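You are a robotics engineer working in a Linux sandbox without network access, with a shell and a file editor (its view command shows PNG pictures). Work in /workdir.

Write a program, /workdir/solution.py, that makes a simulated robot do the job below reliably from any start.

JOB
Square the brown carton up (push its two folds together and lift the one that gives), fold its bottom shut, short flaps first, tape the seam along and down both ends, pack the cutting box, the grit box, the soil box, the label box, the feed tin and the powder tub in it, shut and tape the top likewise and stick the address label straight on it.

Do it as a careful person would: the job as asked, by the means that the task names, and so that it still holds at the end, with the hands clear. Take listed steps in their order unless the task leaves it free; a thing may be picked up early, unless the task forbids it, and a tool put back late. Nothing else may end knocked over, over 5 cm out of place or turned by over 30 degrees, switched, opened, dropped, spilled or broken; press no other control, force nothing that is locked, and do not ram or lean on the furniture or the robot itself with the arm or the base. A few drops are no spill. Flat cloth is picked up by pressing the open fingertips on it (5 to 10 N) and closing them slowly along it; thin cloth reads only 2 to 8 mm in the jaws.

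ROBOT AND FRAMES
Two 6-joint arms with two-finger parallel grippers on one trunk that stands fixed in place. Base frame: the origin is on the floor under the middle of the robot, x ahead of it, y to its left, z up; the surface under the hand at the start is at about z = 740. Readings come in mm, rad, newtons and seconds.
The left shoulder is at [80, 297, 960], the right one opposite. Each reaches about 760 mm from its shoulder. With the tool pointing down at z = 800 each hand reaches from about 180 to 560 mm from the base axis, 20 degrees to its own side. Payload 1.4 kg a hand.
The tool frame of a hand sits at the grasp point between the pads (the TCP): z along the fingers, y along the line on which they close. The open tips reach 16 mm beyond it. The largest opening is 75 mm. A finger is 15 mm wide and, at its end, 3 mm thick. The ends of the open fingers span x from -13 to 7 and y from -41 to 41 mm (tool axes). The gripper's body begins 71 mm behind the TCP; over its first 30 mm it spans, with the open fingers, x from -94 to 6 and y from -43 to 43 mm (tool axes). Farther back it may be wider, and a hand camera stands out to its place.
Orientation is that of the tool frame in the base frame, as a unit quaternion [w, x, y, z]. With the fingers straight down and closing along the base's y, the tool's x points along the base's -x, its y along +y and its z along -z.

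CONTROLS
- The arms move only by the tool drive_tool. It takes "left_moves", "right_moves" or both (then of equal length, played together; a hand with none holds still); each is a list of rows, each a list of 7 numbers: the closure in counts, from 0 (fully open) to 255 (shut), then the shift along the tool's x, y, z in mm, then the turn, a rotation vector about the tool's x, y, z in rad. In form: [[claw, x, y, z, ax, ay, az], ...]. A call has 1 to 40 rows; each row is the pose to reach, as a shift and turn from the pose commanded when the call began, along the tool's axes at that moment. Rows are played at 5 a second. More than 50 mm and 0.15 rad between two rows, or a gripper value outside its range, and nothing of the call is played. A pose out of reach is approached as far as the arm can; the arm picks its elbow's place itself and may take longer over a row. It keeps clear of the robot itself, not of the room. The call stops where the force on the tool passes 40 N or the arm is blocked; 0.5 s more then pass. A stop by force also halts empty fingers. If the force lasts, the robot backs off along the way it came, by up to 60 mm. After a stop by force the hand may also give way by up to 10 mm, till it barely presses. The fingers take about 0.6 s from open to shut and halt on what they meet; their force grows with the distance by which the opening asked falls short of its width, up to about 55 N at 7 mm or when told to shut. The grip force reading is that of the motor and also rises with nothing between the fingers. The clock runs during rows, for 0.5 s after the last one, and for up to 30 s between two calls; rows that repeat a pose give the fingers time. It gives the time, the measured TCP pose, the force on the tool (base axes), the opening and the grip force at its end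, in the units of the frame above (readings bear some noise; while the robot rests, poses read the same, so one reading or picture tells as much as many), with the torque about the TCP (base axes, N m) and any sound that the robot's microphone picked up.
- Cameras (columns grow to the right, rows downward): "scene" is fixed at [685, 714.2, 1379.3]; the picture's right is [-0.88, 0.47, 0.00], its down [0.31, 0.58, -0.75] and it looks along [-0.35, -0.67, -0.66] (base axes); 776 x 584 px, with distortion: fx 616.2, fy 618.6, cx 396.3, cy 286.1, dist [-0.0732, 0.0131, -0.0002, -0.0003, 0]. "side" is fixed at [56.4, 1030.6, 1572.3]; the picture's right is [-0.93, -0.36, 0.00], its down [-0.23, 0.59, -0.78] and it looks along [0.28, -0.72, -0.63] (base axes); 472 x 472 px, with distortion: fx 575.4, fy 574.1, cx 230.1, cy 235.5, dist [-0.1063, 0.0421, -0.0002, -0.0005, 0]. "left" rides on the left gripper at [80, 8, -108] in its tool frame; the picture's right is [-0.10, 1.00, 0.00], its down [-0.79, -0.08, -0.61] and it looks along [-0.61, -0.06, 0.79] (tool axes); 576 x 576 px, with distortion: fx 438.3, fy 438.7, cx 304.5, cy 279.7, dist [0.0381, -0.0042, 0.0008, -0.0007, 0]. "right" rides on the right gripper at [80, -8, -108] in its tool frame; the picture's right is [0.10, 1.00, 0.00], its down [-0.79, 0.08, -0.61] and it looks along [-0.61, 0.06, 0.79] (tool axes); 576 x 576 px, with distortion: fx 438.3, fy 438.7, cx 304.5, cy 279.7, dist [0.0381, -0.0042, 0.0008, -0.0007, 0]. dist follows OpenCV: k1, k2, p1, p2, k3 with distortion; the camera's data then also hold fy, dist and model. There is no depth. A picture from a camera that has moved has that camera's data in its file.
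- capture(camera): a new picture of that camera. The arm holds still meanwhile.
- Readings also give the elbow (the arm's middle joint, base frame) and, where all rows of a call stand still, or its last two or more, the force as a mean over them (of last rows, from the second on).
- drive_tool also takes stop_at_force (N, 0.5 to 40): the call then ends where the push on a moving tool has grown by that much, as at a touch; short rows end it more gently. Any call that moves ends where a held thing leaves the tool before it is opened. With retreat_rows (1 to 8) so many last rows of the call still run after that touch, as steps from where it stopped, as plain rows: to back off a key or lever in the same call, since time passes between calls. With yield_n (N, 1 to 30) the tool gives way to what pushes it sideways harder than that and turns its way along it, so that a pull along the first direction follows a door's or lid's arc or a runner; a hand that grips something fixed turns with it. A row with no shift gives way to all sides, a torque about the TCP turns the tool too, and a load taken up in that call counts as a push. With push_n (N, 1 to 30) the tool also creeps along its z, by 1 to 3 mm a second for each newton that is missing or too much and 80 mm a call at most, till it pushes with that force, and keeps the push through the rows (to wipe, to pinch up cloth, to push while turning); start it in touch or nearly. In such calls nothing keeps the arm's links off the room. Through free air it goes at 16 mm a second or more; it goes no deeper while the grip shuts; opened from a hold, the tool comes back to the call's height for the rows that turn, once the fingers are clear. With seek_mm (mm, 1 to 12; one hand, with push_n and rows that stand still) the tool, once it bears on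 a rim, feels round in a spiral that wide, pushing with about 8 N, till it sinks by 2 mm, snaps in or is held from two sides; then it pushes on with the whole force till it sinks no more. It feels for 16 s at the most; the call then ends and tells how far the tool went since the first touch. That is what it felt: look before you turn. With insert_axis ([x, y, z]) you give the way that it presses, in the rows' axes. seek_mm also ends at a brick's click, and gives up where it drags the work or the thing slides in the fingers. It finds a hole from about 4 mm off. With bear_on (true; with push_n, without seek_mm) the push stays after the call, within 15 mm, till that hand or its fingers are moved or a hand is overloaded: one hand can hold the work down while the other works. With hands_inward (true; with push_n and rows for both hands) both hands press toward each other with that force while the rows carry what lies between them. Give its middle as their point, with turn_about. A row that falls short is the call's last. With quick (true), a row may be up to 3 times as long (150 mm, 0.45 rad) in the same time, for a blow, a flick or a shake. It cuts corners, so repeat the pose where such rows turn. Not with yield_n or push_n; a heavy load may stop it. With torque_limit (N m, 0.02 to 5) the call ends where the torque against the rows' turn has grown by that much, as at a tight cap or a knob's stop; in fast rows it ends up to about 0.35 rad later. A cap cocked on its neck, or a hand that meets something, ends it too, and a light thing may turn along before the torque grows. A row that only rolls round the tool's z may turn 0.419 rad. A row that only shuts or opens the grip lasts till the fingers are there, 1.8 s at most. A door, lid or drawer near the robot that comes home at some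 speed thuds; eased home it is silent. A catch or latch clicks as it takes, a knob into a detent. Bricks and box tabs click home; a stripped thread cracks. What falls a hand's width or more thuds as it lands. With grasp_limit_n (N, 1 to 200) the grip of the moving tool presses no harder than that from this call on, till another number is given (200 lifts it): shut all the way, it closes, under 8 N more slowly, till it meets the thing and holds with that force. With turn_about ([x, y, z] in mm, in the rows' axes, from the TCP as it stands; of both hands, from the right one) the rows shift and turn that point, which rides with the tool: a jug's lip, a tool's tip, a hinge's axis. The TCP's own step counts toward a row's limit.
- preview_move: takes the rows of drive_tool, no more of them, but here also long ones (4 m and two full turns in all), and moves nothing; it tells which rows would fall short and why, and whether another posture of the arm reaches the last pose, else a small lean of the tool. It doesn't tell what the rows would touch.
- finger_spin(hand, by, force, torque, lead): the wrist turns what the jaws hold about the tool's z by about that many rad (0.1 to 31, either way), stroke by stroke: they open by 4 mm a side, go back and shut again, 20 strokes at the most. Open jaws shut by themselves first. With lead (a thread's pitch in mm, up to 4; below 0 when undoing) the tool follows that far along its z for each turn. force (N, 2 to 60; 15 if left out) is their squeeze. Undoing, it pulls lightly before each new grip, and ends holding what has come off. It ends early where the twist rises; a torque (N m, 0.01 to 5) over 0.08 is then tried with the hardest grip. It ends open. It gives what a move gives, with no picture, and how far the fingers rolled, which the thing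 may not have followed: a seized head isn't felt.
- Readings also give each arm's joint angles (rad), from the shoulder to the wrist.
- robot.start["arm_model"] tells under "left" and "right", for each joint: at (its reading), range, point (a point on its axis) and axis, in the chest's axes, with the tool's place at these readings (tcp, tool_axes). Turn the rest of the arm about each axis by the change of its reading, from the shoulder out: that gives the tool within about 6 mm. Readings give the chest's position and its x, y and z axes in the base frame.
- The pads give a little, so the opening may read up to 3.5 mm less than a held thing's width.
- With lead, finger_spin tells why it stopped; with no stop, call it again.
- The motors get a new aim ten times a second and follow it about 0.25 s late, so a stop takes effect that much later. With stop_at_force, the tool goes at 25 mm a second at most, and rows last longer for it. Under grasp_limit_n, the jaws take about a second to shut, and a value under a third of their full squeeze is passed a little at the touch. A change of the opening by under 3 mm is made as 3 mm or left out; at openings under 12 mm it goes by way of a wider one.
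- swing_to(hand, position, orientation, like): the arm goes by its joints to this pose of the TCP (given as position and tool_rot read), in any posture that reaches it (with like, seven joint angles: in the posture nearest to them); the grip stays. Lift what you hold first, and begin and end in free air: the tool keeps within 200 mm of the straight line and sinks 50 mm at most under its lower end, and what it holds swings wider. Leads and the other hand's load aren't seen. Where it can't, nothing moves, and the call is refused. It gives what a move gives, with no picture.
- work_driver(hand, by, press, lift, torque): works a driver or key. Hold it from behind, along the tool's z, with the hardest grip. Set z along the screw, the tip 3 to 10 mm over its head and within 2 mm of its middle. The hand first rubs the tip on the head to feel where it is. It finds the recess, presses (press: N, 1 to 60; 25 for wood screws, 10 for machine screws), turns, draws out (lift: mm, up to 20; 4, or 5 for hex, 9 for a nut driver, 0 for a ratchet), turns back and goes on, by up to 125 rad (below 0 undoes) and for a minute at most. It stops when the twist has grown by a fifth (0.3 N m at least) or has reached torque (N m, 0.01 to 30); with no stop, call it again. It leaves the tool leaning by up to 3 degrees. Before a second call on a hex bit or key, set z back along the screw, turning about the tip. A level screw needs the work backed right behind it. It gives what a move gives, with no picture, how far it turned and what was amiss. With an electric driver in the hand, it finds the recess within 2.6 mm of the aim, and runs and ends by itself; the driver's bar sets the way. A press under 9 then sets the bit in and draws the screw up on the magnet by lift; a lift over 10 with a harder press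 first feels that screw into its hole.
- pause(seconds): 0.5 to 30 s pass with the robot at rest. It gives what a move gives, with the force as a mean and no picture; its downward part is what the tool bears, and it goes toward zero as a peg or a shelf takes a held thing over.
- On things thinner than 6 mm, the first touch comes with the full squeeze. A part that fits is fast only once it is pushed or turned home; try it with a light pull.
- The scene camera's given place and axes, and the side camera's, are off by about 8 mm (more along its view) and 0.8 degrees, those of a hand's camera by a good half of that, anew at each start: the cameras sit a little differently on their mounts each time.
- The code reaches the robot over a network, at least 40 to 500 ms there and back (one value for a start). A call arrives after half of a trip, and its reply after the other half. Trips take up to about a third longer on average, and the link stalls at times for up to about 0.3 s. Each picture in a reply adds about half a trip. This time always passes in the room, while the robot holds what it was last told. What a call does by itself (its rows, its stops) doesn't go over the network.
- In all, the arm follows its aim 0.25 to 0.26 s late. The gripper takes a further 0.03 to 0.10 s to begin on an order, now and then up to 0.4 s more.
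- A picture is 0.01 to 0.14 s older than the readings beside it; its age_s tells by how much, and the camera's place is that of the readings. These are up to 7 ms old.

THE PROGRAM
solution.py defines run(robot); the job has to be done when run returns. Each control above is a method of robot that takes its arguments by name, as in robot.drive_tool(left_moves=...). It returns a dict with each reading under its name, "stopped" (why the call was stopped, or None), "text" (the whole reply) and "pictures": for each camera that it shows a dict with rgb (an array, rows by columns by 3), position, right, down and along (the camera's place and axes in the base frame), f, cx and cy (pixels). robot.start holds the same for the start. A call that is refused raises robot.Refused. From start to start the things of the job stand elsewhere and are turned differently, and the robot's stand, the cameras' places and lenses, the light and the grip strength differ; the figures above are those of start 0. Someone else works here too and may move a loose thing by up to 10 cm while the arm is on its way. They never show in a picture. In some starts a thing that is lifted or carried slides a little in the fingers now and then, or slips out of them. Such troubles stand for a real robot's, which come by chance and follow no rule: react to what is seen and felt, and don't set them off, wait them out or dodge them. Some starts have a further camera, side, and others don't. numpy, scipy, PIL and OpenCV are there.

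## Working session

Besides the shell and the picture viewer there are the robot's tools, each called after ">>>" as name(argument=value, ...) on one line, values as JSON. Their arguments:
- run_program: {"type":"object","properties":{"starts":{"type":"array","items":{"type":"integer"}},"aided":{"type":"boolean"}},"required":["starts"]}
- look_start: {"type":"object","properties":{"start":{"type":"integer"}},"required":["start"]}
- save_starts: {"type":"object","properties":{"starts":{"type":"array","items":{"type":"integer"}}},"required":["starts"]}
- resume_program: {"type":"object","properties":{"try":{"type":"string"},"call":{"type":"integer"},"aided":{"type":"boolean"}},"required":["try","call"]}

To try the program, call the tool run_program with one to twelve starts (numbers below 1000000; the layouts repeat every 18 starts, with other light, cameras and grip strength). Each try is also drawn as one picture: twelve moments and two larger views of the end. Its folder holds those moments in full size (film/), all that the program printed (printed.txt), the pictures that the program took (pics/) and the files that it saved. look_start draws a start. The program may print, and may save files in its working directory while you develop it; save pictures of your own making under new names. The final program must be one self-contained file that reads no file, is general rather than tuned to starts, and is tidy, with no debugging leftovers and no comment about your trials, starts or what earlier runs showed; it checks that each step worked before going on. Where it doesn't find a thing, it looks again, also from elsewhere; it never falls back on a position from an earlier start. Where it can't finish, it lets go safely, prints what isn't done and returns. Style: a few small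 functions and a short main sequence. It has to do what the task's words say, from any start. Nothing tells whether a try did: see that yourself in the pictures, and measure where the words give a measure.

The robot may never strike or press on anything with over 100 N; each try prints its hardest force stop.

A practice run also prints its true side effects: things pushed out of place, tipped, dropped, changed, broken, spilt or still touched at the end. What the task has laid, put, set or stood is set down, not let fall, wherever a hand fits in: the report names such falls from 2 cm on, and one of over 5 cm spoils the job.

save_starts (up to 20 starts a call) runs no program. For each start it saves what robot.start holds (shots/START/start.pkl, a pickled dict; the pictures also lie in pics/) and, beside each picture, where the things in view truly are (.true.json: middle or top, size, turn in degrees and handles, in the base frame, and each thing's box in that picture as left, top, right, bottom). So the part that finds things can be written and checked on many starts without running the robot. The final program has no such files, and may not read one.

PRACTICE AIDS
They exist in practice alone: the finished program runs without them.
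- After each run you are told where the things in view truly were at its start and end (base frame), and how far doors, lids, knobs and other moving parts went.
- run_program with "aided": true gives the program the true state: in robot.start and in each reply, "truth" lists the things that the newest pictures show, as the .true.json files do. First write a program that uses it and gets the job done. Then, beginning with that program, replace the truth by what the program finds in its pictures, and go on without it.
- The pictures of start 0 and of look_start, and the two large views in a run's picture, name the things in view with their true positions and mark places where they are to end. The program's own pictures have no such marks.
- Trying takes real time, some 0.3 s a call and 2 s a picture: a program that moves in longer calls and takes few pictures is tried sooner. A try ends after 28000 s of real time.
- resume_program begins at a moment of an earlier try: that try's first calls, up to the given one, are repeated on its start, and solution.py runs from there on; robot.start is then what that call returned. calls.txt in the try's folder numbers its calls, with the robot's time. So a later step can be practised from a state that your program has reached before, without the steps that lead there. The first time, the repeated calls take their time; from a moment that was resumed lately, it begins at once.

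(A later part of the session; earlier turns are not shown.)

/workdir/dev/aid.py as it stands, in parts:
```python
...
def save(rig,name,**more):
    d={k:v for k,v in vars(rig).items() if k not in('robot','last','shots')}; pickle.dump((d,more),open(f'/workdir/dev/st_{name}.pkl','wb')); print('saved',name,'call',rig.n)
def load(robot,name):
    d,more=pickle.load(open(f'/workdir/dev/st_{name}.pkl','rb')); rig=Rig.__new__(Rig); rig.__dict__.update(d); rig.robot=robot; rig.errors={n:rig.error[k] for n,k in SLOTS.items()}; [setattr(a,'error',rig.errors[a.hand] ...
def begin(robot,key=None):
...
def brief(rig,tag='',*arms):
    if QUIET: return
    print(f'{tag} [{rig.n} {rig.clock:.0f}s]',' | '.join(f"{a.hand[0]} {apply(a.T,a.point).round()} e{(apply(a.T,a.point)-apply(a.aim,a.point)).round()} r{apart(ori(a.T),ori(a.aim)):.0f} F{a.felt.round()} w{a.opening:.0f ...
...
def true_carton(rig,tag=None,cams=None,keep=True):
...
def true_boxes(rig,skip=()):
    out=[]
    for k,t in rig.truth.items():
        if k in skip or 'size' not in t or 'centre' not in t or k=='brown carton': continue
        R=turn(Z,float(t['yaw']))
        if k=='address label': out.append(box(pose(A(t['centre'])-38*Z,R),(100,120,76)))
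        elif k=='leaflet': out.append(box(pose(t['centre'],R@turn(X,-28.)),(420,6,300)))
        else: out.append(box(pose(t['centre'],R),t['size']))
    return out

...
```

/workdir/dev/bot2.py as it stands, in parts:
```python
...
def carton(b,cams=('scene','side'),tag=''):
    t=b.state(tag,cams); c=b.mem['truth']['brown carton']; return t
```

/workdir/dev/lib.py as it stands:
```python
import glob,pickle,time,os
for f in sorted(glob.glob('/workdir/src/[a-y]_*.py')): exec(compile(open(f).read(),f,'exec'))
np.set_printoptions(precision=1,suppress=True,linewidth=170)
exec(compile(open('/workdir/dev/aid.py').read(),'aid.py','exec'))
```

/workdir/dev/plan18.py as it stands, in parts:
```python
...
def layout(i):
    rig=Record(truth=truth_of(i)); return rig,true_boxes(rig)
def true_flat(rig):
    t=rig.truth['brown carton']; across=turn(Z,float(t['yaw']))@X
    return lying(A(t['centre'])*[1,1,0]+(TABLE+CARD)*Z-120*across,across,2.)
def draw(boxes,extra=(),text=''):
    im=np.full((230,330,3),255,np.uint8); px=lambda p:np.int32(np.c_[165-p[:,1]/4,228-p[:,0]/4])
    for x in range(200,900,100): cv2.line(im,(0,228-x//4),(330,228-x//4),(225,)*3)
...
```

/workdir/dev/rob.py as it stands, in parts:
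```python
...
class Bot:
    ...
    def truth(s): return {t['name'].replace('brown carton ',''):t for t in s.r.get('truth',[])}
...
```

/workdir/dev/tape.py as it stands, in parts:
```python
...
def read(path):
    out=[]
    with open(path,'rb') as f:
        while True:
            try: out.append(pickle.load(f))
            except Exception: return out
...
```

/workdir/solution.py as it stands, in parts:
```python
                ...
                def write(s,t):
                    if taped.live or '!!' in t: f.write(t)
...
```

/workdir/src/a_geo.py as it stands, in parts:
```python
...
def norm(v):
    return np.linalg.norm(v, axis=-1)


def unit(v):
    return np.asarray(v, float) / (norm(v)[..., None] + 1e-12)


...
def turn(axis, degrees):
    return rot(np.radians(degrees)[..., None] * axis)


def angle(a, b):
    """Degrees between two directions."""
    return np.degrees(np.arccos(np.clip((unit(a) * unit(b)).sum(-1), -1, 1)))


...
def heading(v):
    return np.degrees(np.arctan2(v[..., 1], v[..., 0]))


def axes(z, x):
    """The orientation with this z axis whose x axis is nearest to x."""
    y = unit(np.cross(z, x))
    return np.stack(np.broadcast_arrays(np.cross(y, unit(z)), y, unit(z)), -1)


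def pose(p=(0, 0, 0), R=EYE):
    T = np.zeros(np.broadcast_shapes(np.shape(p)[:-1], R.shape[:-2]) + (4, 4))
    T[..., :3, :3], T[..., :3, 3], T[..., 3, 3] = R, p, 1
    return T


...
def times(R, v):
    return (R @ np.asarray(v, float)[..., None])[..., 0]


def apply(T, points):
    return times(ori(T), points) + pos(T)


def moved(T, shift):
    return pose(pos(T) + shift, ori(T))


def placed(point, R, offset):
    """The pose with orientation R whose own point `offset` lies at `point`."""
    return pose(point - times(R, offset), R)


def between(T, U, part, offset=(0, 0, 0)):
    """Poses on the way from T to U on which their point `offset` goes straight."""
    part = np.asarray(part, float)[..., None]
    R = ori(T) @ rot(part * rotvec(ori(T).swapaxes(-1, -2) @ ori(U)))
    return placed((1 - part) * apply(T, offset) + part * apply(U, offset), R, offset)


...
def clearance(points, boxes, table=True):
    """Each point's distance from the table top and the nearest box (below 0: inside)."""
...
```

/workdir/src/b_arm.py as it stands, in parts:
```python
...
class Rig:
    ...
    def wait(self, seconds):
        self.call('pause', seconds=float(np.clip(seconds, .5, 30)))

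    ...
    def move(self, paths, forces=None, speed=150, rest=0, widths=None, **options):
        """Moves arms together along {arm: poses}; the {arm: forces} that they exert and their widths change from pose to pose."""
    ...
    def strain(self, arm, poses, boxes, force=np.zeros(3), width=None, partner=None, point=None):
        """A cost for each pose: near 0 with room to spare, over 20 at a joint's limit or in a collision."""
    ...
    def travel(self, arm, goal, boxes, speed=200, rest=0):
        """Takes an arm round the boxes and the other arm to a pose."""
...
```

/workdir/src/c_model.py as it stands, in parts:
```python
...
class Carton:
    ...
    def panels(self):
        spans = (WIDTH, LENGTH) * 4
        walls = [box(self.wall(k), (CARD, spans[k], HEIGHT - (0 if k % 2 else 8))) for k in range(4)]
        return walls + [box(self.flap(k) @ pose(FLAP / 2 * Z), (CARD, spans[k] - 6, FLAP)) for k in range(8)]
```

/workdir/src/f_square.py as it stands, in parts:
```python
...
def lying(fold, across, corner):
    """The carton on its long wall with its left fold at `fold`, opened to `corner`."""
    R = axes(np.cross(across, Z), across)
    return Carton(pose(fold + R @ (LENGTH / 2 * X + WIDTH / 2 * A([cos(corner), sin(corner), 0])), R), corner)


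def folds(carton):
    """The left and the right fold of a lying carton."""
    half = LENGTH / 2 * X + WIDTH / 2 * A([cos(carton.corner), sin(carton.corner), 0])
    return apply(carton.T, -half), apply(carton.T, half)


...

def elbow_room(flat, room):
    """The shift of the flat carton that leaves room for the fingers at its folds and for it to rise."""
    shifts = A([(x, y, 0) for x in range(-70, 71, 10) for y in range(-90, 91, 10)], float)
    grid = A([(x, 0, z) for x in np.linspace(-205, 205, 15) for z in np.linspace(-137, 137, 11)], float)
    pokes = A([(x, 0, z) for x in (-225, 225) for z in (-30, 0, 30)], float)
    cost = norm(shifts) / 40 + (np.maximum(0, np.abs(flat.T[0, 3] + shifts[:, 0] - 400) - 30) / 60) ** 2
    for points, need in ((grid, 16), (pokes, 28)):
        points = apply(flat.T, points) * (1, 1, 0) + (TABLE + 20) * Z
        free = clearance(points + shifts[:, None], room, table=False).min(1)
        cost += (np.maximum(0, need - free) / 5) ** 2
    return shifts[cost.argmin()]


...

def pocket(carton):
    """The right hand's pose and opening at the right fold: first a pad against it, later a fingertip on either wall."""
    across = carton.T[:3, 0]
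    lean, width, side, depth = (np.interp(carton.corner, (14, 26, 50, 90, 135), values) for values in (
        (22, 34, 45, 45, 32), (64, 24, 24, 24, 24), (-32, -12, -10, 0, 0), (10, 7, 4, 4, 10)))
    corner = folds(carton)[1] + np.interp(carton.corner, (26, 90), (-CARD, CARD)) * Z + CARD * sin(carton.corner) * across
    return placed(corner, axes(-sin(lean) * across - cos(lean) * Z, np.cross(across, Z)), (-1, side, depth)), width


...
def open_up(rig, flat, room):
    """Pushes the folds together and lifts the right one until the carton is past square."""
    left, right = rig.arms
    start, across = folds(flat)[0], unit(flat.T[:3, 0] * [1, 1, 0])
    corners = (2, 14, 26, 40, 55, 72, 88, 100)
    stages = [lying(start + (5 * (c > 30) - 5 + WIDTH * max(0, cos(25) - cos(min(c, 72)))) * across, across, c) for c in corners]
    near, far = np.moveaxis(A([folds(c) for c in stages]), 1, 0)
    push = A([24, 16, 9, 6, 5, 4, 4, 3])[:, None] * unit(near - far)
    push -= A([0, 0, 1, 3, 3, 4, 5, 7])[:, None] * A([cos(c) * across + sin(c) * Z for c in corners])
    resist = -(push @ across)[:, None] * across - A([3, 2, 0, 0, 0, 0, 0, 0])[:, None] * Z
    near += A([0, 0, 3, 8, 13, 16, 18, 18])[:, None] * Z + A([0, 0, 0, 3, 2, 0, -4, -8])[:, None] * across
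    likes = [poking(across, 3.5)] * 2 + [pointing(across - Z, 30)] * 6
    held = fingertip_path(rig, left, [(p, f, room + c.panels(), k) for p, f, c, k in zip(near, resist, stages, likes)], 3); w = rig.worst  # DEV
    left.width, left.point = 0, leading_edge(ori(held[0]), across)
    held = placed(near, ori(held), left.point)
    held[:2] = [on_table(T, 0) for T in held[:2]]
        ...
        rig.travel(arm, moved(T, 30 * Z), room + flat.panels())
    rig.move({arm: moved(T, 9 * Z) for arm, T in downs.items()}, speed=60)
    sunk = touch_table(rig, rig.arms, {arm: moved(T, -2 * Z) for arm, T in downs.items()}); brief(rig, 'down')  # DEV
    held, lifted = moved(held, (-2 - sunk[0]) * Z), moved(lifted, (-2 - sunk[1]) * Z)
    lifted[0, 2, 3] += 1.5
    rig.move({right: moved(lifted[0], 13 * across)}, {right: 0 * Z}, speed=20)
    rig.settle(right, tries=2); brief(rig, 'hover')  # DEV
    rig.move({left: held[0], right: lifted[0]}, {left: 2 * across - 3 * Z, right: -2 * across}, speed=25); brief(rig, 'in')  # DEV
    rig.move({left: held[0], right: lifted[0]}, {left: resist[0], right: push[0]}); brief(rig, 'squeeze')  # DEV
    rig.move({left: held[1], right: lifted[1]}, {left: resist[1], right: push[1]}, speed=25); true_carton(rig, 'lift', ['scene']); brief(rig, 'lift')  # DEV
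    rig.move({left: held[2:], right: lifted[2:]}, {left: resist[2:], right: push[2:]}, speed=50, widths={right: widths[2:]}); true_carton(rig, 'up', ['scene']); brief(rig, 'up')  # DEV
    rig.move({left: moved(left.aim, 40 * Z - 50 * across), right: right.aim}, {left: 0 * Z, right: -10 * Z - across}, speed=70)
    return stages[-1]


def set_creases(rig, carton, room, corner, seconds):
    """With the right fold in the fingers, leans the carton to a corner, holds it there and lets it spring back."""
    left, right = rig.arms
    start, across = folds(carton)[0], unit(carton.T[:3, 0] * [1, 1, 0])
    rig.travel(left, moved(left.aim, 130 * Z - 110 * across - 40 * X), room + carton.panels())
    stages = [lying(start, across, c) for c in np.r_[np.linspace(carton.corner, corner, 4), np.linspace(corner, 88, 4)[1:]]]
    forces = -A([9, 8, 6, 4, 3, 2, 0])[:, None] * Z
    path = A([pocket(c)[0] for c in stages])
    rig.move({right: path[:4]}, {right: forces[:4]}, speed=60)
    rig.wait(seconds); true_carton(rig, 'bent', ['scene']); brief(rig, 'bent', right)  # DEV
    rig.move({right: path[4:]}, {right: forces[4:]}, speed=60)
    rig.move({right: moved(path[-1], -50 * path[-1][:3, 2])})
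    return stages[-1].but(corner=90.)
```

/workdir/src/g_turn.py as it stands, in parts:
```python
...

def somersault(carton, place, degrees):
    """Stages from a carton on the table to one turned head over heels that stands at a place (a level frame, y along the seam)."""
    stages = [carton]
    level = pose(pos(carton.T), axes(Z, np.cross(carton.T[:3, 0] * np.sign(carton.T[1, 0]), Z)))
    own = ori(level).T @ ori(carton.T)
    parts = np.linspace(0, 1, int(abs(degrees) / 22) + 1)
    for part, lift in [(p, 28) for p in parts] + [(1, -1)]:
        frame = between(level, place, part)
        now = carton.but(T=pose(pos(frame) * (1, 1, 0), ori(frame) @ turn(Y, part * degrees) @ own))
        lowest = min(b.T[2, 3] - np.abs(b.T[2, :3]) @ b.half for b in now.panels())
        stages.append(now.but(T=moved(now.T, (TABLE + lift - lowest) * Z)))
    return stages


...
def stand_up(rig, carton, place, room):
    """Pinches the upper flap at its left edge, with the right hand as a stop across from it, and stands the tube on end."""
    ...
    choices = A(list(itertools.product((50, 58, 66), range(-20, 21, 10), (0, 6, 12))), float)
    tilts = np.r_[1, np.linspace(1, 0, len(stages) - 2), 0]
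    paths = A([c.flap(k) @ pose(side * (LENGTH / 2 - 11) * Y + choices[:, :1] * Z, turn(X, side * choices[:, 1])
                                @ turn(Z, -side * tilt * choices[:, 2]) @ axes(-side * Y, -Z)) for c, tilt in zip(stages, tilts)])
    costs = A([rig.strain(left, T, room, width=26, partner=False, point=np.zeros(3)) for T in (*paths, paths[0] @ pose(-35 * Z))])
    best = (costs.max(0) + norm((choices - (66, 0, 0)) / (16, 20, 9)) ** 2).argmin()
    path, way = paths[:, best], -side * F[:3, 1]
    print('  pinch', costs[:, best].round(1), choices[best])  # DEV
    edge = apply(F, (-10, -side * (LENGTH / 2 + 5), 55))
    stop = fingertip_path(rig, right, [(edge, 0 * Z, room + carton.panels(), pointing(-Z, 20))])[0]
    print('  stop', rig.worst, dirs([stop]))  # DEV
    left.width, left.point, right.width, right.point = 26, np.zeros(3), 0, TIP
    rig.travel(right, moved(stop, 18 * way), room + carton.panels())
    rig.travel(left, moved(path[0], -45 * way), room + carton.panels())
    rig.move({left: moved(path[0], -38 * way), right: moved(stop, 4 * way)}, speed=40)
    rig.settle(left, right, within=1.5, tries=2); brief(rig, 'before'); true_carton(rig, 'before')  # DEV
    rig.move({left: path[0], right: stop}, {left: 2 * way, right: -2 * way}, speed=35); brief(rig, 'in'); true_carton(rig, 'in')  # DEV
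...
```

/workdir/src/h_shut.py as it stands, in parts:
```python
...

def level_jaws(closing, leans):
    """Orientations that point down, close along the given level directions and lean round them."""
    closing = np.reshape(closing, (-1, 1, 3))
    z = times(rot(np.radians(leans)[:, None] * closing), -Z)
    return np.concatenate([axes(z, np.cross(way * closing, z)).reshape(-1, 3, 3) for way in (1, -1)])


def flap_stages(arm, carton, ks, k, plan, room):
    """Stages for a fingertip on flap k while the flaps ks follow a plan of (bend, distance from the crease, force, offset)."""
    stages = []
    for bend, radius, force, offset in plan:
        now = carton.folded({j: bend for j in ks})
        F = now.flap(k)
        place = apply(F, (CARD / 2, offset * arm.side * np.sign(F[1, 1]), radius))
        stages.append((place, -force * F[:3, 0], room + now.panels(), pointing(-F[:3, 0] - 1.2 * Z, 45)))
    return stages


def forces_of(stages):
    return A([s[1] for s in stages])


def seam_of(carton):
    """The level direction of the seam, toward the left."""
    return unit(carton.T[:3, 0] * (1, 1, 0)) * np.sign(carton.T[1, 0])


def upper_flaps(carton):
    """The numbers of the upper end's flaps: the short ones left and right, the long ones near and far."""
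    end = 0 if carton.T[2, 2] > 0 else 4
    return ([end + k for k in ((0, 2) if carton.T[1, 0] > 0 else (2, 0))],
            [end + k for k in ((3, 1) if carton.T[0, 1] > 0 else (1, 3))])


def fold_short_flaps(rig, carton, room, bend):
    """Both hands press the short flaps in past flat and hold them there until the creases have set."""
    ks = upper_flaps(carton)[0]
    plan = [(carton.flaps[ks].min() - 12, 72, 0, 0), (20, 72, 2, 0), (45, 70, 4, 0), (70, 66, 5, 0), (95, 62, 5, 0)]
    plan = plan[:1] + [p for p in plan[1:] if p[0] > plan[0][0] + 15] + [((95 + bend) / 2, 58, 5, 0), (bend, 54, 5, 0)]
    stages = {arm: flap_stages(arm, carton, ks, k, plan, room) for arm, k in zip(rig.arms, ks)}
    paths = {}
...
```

```bash
cd /workdir; python3 - <<'EOF'
s=open('src/f_square.py').read()
i=s.index("def elbow_room"); j=s.index("def pocket")
s=s[:i]+'''def level_jaws(closing, leans):
    """Orientations that point down, close along the given level directions and lean round them."""
    closing = np.reshape(closing, (-1, 1, 3))
    z = times(rot(np.radians(leans)[:, None] * closing), -Z)
    return np.concatenate([axes(z, np.cross(way * closing, z)).reshape(-1, 3, 3) for way in (1, -1)])


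def crowding(frames, points, room, need):
    """How badly points that ride on each of the frames lack free room round them."""
    low = apply(frames[:, None], A(points, float)) * (1, 1, 0) + (TABLE + 20) * Z
    return (np.maximum(0, need - clearance(low, room, table=False).min(1)) / 5) ** 2


def elbow_room(flat, room):
    """A place near the flat carton's own that is handy for the arms and leaves room at its folds."""
    steps = A(list(itertools.product(range(-120, 71, 10), range(-140, 91, 10), range(-8, 29, 4))), float)
    frames = pose(pos(flat.T) + steps * (1, 1, 0), turn(Z, steps[:, 2]) @ ori(flat.T))
    x, y, yaw = frames[:, 0, 3], frames[:, 1, 3], heading(-frames[:, :3, 2])
    cost = norm(steps / (60, 60, 15)) + (np.maximum(0, np.abs(x - 400) - 25) / 45) ** 2 + (np.maximum(0, np.abs(y + 150) - 30) / 25) ** 2
    cost += (np.maximum(0, np.abs(yaw + 3) - 5) / 6) ** 2
    outline = [(a, 0, b) for a in np.linspace(-205, 205, 21) for b in np.linspace(-137, 137, 13) if abs(a) == 205 or abs(b) == 137]
    best = np.argsort(cost)[:2500]
    cost, frames = cost[best], frames[best]
    cost += crowding(frames, outline, room, 16) + crowding(between(flat.T, frames, np.full(len(best), .5)), outline, room, 4)
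    cost += crowding(frames, [(a, 0, b) for a in (-225, 225) for b in (-30, 0, 30)], room, 28)
    return flat.but(T=frames[cost.argmin()])


def drag(rig, flat, goal, room):
    """Slides the flat carton with two spread fingertips on its middle."""
    arm, boxes = rig.right, room + flat.panels()
    frames = between(flat.T, goal.T, (0, .5, 1))
    turns = level_jaws(times(turn(Z, np.arange(-60, 61, 20)), flat.T[:3, 0] * (1, 1, 0)), np.arange(-30, 31, 10))
    paths = frames[:, None] @ inv(flat.T) @ placed(pos(flat.T) * (1, 1, 0) + (TABLE + 13) * Z, turns, TIP)
    costs = sum(rig.strain(arm, T, room, -10 * Z, 70, point=TIP) for T in paths) + (angle(turns[:, :, 2], -Z) / 30) ** 2
    path = paths[:, costs.argmin()]
    arm.width, arm.point = 70, TIP
    rig.travel(arm, moved(path[0], 25 * Z), boxes)
    pull = 4 * unit(pos(goal.T) - pos(flat.T)) - 10 * Z
    rig.move({arm: path[[0, 0, 1, 2, 2]]}, {arm: [0 * Z, -10 * Z, pull, pull, 0 * Z]}, speed=50)
    rig.move({arm: moved(path[2], 40 * Z)})


'''+s[j:]
i=s.index("    rig.move({left: held[0], right: lifted[0]}, {left: resist[0], right: push[0]})"); j=s.index("    rig.move({left: moved(left.aim, 40 * Z - 50")
s=s[:i]+'''    rig.move({left: held[0], right: lifted[0]}, {left: resist[0], right: push[0]}); brief(rig, 'squeeze')  # DEV
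    gaps = norm(apply(held, left.point) - apply(lifted, (-1, 0, 0) + widths[0] / 2 * FOLD_SIDE))
    span = lambda: norm(apply(left.T, left.point) - apply(right.T, widths[0] / 2 * FOLD_SIDE + 10 * Z))
    shut = span()
    for more in (1, 1.2, 1.4):
        rig.move({left: held[1], right: lifted[1]}, {left: more * resist[1], right: more * push[1]}, speed=25, rest=2); true_carton(rig, f'lift {span() - shut:.1f}', ['scene']); brief(rig, 'lift')  # DEV
        if span() < shut - 7:
            break
    rig.move({left: held[2:], right: lifted[2:]}, {left: resist[2:], right: push[2:]}, speed=50, widths={right: widths[2:]}); true_carton(rig, 'up', ['scene']); brief(rig, 'up')  # DEV
'''+s[j:]
s=s.replace("    gaps = norm(apply(held, left.point) - apply(lifted, (-1, 0, 0) + widths[0] / 2 * FOLD_SIDE))\n","")
s=s.replace("FOLD_SIDE + 10","-Y + 10").replace("* -Y + 10 * Z","* -Y + 10 * Z")
s=s.replace("corners = (2, 14, 26,","corners = (2, 11, 26,").replace("A([24, 16, 9, 6,","A([23, 23, 9, 6,")
open('src/f_square.py','w').write(s)
s=open('src/h_shut.py').read()
i=s.index("def level_jaws"); j=s.index("def flap_stages")
open('src/h_shut.py','w').write(s[:i]+s[j:])
s=open('src/g_turn.py').read()
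s=s.replace('''def somersault(''','''def work_spot(room):
    """A level frame, y along the seam, where the carton stands free and the hands reach it well."""
    spots = A(list(itertools.product(range(340, 461, 10), range(-190, -9, 10), (96, 100, 104, 108))), float)
    frames = pose(spots * (1, 1, 0), turn(Z, spots[:, 2] - 90))
    outline = [(a, b, 0) for a in np.linspace(-90, 90, 9) for b in np.linspace(-125, 125, 11) if abs(a) == 90 or abs(b) == 125]
    cost = norm((spots - (405, -100, 105)) / (35, 60, 7)) ** 2 + crowding(frames, outline, room, 45) / 3
    return frames[(cost + crowding(frames, [(0, -160, 0), (0, 160, 0)], room, 45) / 3).argmin()]


def somersault(''')
open('src/g_turn.py','w').write(s)
s=open('dev/aid.py').read()
s=s.replace("        if k=='address label': out.append(box(pose(A(t['centre'])-38*Z,R),(100,120,76)))","        if k=='label feeder': continue\n        if k=='address label': out.append(box(pose(A(t['centre'])-38*Z+R@[0,20,0],R),(106,156,76)))")
s+='''
def true_flat(rig):
    t=rig.truth['brown carton']; across=turn(Z,float(t['yaw']))@X
    return lying(A(t['centre'])*[1,1,0]+(TABLE+CARD)*Z-120*across,across,2.)
'''
open('dev/aid.py','w').write(s)
EOF
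python3 - <<'EOF'
import sys; sys.path.insert(0,'/workdir/dev')
from plan18 import *
import pickle,glob
for f in glob.glob('/workdir/dev/tr_*.pkl')[:3]:
    t=pickle.load(open(f,'rb')); print({k:(v['centre'],v['size'],v['yaw']) for k,v in t.items() if k in('label feeder','address label','leaflet')})
for i in range(18):
    rig,room=layout(i); f=true_flat(rig); g=elbow_room(f,room); sp=work_spot(room)
    print(i,pos(f.T)[:2].round(),heading(-f.T[:3,2]).round(),'->',pos(g.T)[:2].round(),heading(-g.T[:3,2]).round(),'spot',pos(sp)[:2],heading(sp[:3,1]).round())
EOF
```

```text
{'address label': ([814.0, -263.0, 815.0], [76.0, 114.0, 0.0], -83.0)}
{'address label': ([698.0, -201.0, 815.0], [76.0, 114.0, 0.0], -100.0), 'leaflet': ([714.0, 120.0, 873.0], [420.0, 193.0, 265.0], -90.0)}
{'address label': ([650.0, -217.0, 815.0], [76.0, 114.0, 0.0], -112.0), 'leaflet': ([718.0, 98.0, 873.0], [420.0, 193.0, 265.0], -88.0)}
0 [429. -64.] 0.0 -> [ 389. -114.] -4.0 spot [390. -90.] 104.0
1 [346. -64.] 4.0 -> [ 346. -114.] 4.0 spot [ 400. -110.] 104.0
2 [ 325. -170.] 0.0 -> [ 345. -170.] -4.0 spot [ 390. -100.] 104.0
3 [ 373. -106.] 7.0 -> [ 373. -116.] 3.0 spot [ 400. -100.] 104.0
4 [ 437. -140.] 7.0 -> [ 427. -150.] 3.0 spot [ 400. -100.] 104.0
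5 [ 414. -128.] -25.0 -> [ 384. -138.] -9.0 spot [ 400. -100.] 104.0
6 [325. -70.] 0.0 -> [ 345. -110.] -8.0 spot [380. -20.] 108.0
7 [412. -38.] -14.0 -> [ 412. -118.] -6.0 spot [ 400. -100.] 104.0
8 [ 460. -114.] -18.0 -> [ 440. -124.] -10.0 spot [ 400. -100.] 104.0
9 [419. -80.] -5.0 -> [ 419. -120.] -5.0 spot [ 400. -100.] 104.0
10 [ 432. -242.] -13.0 -> [ 392. -222.] -5.0 spot [ 390. -170.] 108.0
11 [ 325. -120.] 0.0 -> [ 345. -160.] -8.0 spot [420. -50.] 100.0
12 [ 425. -120.] 0.0 -> [ 425. -120.] 0.0 spot [ 400. -100.] 104.0
13 [ 525. -220.] 0.0 -> [ 465. -210.] 4.0 spot [ 410. -190.] 104.0
14 [ 414. -157.] -25.0 -> [ 414. -167.] -9.0 spot [ 400. -120.] 104.0
15 [ 325. -170.] 0.0 -> [ 325. -190.] 0.0 spot [ 350. -130.] 108.0
16 [ 400. -140.] -5.0 -> [ 400. -140.] -5.0 spot [ 400. -100.] 104.0
17 [415.  10.] 0.0 -> [ 415. -110.] 0.0 spot [ 400. -100.] 104.0
```

```bash
cd /workdir; python3 - <<'EOF'
s=open('src/f_square.py').read()
i=s.index("def set_creases")
s=s[:i]+'''def set_creases(rig, carton, room, corner):
    """With the right fold between the fingers, leans the carton to a corner, holds it there and lets it spring back."""
    arm = rig.right
    start, across = folds(carton)[0], unit(carton.T[:3, 0] * [1, 1, 0])
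    stages = [lying(start, across, c) for c in np.r_[np.linspace(carton.corner, corner, 4), np.linspace(corner, 84, 4)[1:]]]
    forces = -A([9, 8, 6, 4, 3, 2, 0])[:, None] * Z
    path = A([pocket(c)[0] for c in stages])
    if not arm.force.any():
        arm.width, arm.point = pocket(carton)[1], TIP
        rig.travel(arm, path[0] @ pose(-35 * Z), room + carton.panels())
        rig.move({arm: path[0]}, speed=40)
    rig.move({arm: path[:4]}, {arm: forces[:4]}, speed=60)
    rig.wait(2); true_carton(rig, 'bent', ['scene']); brief(rig, 'bent', arm)  # DEV
    rig.move({arm: path[4:]}, {arm: forces[4:]}, speed=60)
    rig.move({arm: path[-1] @ pose(-50 * Z)})
    return stages[-1].but(corner=90.)
'''
s=s.replace('''{left: 0 * Z, right: -10 * Z - across}, speed=70)
''','''{left: 0 * Z, right: -10 * Z - across}, speed=70)
    rig.travel(left, moved(left.aim, 130 * Z - 110 * across - 40 * X), room + stages[-1].panels())
''')
open('src/f_square.py','w').write(s)
s=open('src/g_turn.py').read()
s=s.replace("edge = apply(F, (-10, -side * (LENGTH / 2 + 5), 55))","edge = apply(F, (-10, -side * (LENGTH / 2 + 3), 55))")
open('src/g_turn.py','w').write(s)
EOF
cat > dev/exp.py <<'EOF'
from lib import *
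def run(robot):
    rig=begin(robot); room=true_boxes(rig); flat=true_flat(rig); goal=elbow_room(flat,room); print('flat',pos(flat.T).round(),pos(goal.T).round(),heading(-goal.T[:3,2]))
    if norm(pos(goal.T)-pos(flat.T))>5:
        drag(rig,flat,goal,room); c=true_carton(rig,'dragged'); f=folds(c)[0]; flat=lying(f*[1,1,0]+(TABLE+CARD)*Z,unit(c.T[:3,0]*[1,1,0]),2.)
    c=open_up(rig,flat,room); peak=141
    for _ in range(3):
        set_creases(rig,c,room,peak); c=true_carton(rig,'square')
        if c.corner>87: break
        peak+=90-c.corner
    save(rig,f'sq{rig.key}',c=c,room=room)
    c=stand_up(rig,c,work_spot(room),room); print(pos(c.T)); c=true_carton(rig,'stood')
    c=fold_short_flaps(rig,c,room,142); c=true_carton(rig,'short')
    save(rig,f'short{rig.key}',c=c,room=room)
EOF
rm -f dev/log*
```

```text
(no output)
```

>>> run_program(starts=[0,2], aided=true)

```text
start 0: the program ran to its end; ended at 167 s after 100 calls; force stops 4, the hardest at 43 N; side effects: none; picture: runs/057_start0/film.png
truly, at the start (base frame, mm): brown carton middle [429.0, 21.0, 742.0], turned -90.0 degrees; cutting box middle [272.0, 385.0, 760.0], turned 95.0 degrees; brown carton inside top [384.0, 21.0, 828.0], turned -90.0 degrees; grit box middle [316.0, 240.0, 759.0], turned 174.0 degrees; soil box middle [412.0, 363.0, 760.0], turned -18.0 degrees; label box middle [443.0, 209.0, 752.0], turned 26.0 degrees; feed tin middle [526.0, 367.0, 759.0], turned 14.0 degrees; powder tub middle [561.0, 184.0, 760.0], turned 93.0 degrees; address label middle [611.0, -191.0, 815.0], turned -98.0 degrees; brown carton front bottom flap middle [335.0, 22.0, 742.0], turned to 0.0 degrees (shut 90.0, open 0.0); brown carton left bottom flap middle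 [339.0, 57.0, 749.0], turned to 0.0 degrees (shut 90.0, open 0.0); brown carton back bottom flap middle [334.0, -148.0, 752.0], turned to 0.0 degrees (shut 90.0, open 0.0); brown carton left wall middle [429.0, 56.0, 749.0], turned to 2.0 degrees (shut 90.0, open 0.0); brown carton back wall middle [428.0, -149.0, 752.0], turned to 178.0 degrees (shut 90.0, open 0.0); brown carton left top flap middle [519.0, 56.0, 749.0], turned to 0.0 degrees (shut 90.0, open 0.0); brown carton front top flap middle [523.0, 21.0, 742.0], turned to 0.0 degrees (shut 90.0, open 0.0)
truly, at the end (base frame, mm): brown carton middle [335.0, -27.0, 742.0], turned -69.0 degrees; cutting box middle [272.0, 385.0, 760.0], turned 95.0 degrees; brown carton inside top [293.0, -44.0, 829.0], turned -69.0 degrees; grit box middle [315.0, 239.0, 759.0], turned 173.0 degrees; soil box middle [412.0, 363.0, 760.0], turned -18.0 degrees; label box middle [444.0, 214.0, 752.0], turned 22.0 degrees; feed tin middle [526.0, 367.0, 759.0], turned 14.0 degrees; powder tub middle [570.0, 201.0, 760.0], turned 90.0 degrees; address label middle [611.0, -191.0, 815.0], turned -98.0 degrees; brown carton left top flap middle [406.0, 38.0, 748.0], turned to 0.4 degrees (shut 90.0, open 0.0); brown carton front top flap middle [423.0, 6.0, 742.0], turned to -0.0 degrees (shut 90.0, open 0.0); brown carton left wall middle [322.0, 5.0, 749.0], turned to 2.0 degrees (shut 90.0, open 0.0); brown carton back top flap middle [484.0, -152.0, 751.0], turned to 0.4 degrees (shut 90.0, open 0.0); brown carton back wall middle [396.0, -186.0, 752.0], turned to 178.0 degrees (shut 90.0, open 0.0); label feeder middle [637.0, -194.0, 777.0], turned -98.0 degrees; brown carton back bottom flap middle [309.0, -220.0,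 751.0], turned to 0.4 degrees (shut 90.0, open 0.0)
truly, parts that move: brown carton front bottom flap turns from 90 (shut) to 0 (open) degrees: 0 at the start, -0.1 to 0.7 on the way, -0.1 at the end; brown carton left bottom flap turns from 90 (shut) to 0 (open) degrees: 0 at the start, -0.3 to 0.6 on the way, 0.3 at the end; brown carton back bottom flap turns from 90 (shut) to 0 (open) degrees: 0 at the start, -0.3 to 0.4 on the way, 0.4 at the end; brown carton left wall turns from 90 (shut) to 0 (open) degrees: 2 at the start, 2 to 10.7 on the way, 2 at the end; brown carton back wall turns from 90 (shut) to 0 (open) degrees: 178 at the start, 169.3 to 178 on the way, 178 at the end; brown carton left top flap turns from 90 (shut) to 0 (open) degrees: 0 at the start, 0 to 0.5 on the way, 0.4 at the end; brown carton front top flap turns from 90 (shut) to 0 (open) degrees: 0 at the start, -0.1 to 0.1 on the way, -0 at the end; brown carton back top flap turns from 90 (shut) to 0 (open) degrees: 0 at the start, 0 to 0.4 on the way, 0.4 at the end

start 2: the program ran to its end; ended at 176 s after 99 calls; force stops 7, the hardest at 46 N; side effects: pk carton left top is still touched; picture: runs/057_start2/film.png
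truly, at the start (base frame, mm): brown carton middle [325.0, -85.0, 742.0], turned -90.0 degrees; cutting box middle [264.0, 311.0, 760.0], turned -105.0 degrees; brown carton inside top [280.0, -85.0, 828.0], turned -90.0 degrees; grit box middle [262.0, 190.0, 759.0], turned -96.0 degrees; soil box middle [526.0, 287.0, 760.0], turned 19.0 degrees; label box middle [384.0, 205.0, 752.0], turned 173.0 degrees; feed tin middle [393.0, 319.0, 759.0], turned 40.0 degrees; powder tub middle [513.0, 77.0, 760.0], turned 65.0 degrees; address label middle [550.0, -310.0, 815.0], turned -90.0 degrees; brown carton left bottom flap middle [235.0, -50.0, 749.0], turned to 0.0 degrees (shut 90.0, open 0.0); brown carton left wall middle [325.0, -50.0, 749.0], turned to 2.0 degrees (shut 90.0, open 0.0); brown carton front bottom flap middle [231.0, -85.0, 742.0], turned to 0.0 degrees (shut 90.0, open 0.0); brown carton left top flap middle [415.0, -50.0, 749.0], turned to 0.0 degrees (shut 90.0, open 0.0); brown carton front top flap middle [419.0, -85.0, 742.0], turned to 0.0 degrees (shut 90.0, open 0.0); brown carton back bottom flap middle [231.0, -255.0, 752.0], turned to 0.0 degrees (shut 90.0, open 0.0); brown carton back wall middle [325.0, -255.0, 752.0], turned to 178.0 degrees (shut 90.0, open 0.0)
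truly, at the end (base frame, mm): brown carton middle [294.0, -33.0, 742.0], turned -83.0 degrees; cutting box middle [263.0, 327.0, 760.0], turned -102.0 degrees; brown carton inside top [250.0, -39.0, 828.0], turned -83.0 degrees; grit box middle [266.0, 219.0, 759.0], turned -99.0 degrees; soil box middle [526.0, 287.0, 760.0], turned 19.0 degrees; label box middle [384.0, 205.0, 752.0], turned 173.0 degrees; feed tin middle [393.0, 319.0, 759.0], turned 40.0 degrees; powder tub middle [545.0, 102.0, 760.0], turned 38.0 degrees; address label middle [550.0, -310.0, 815.0], turned -90.0 degrees; brown carton left top flap middle [379.0, 12.0, 748.0], turned to 0.4 degrees (shut 90.0, open 0.0); brown carton front top flap middle [387.0, -22.0, 742.0], turned to -0.0 degrees (shut 90.0, open 0.0); brown carton left wall middle [290.0, 2.0, 749.0], turned to 2.0 degrees (shut 90.0, open 0.0); brown carton back top flap middle [407.0, -191.0, 751.0], turned to 0.4 degrees (shut 90.0, open 0.0); brown carton right top flap middle [408.0, -226.0, 745.0], turned to -0.0 degrees (shut 90.0, open 0.0); brown carton back wall middle [314.0, -202.0, 752.0], turned to 178.0 degrees (shut 90.0, open 0.0); brown carton right wall middle [319.0, -237.0, 745.0], turned to 2.0 degrees (shut 90.0, open 0.0)
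truly, parts that move: brown carton left bottom flap turns from 90 (shut) to 0 (open) degrees: 0 at the start, -0.3 to 0.4 on the way, 0.3 at the end; brown carton left wall turns from 90 (shut) to 0 (open) degrees: 2 at the start, 2 to 11.1 on the way, 2 at the end; brown carton front bottom flap turns from 90 (shut) to 0 (open) degrees: 0 at the start, 0 to 0.7 on the way, -0 at the end; brown carton left top flap turns from 90 (shut) to 0 (open) degrees: 0 at the start, 0 to 0.5 on the way, 0.4 at the end; brown carton front top flap turns from 90 (shut) to 0 (open) degrees: 0 at the start, -0.1 to 0.2 on the way, -0 at the end; brown carton back bottom flap turns from 90 (shut) to 0 (open) degrees: 0 at the start, -0.2 to 0.4 on the way, 0.4 at the end; brown carton back wall turns from 90 (shut) to 0 (open) degrees: 178 at the start, 168.9 to 178 on the way, 178 at the end; brown carton right wall turns from 90 (shut) to 0 (open) degrees: 2 at the start, 2 to 11.1 on the way, 2 at the end
```

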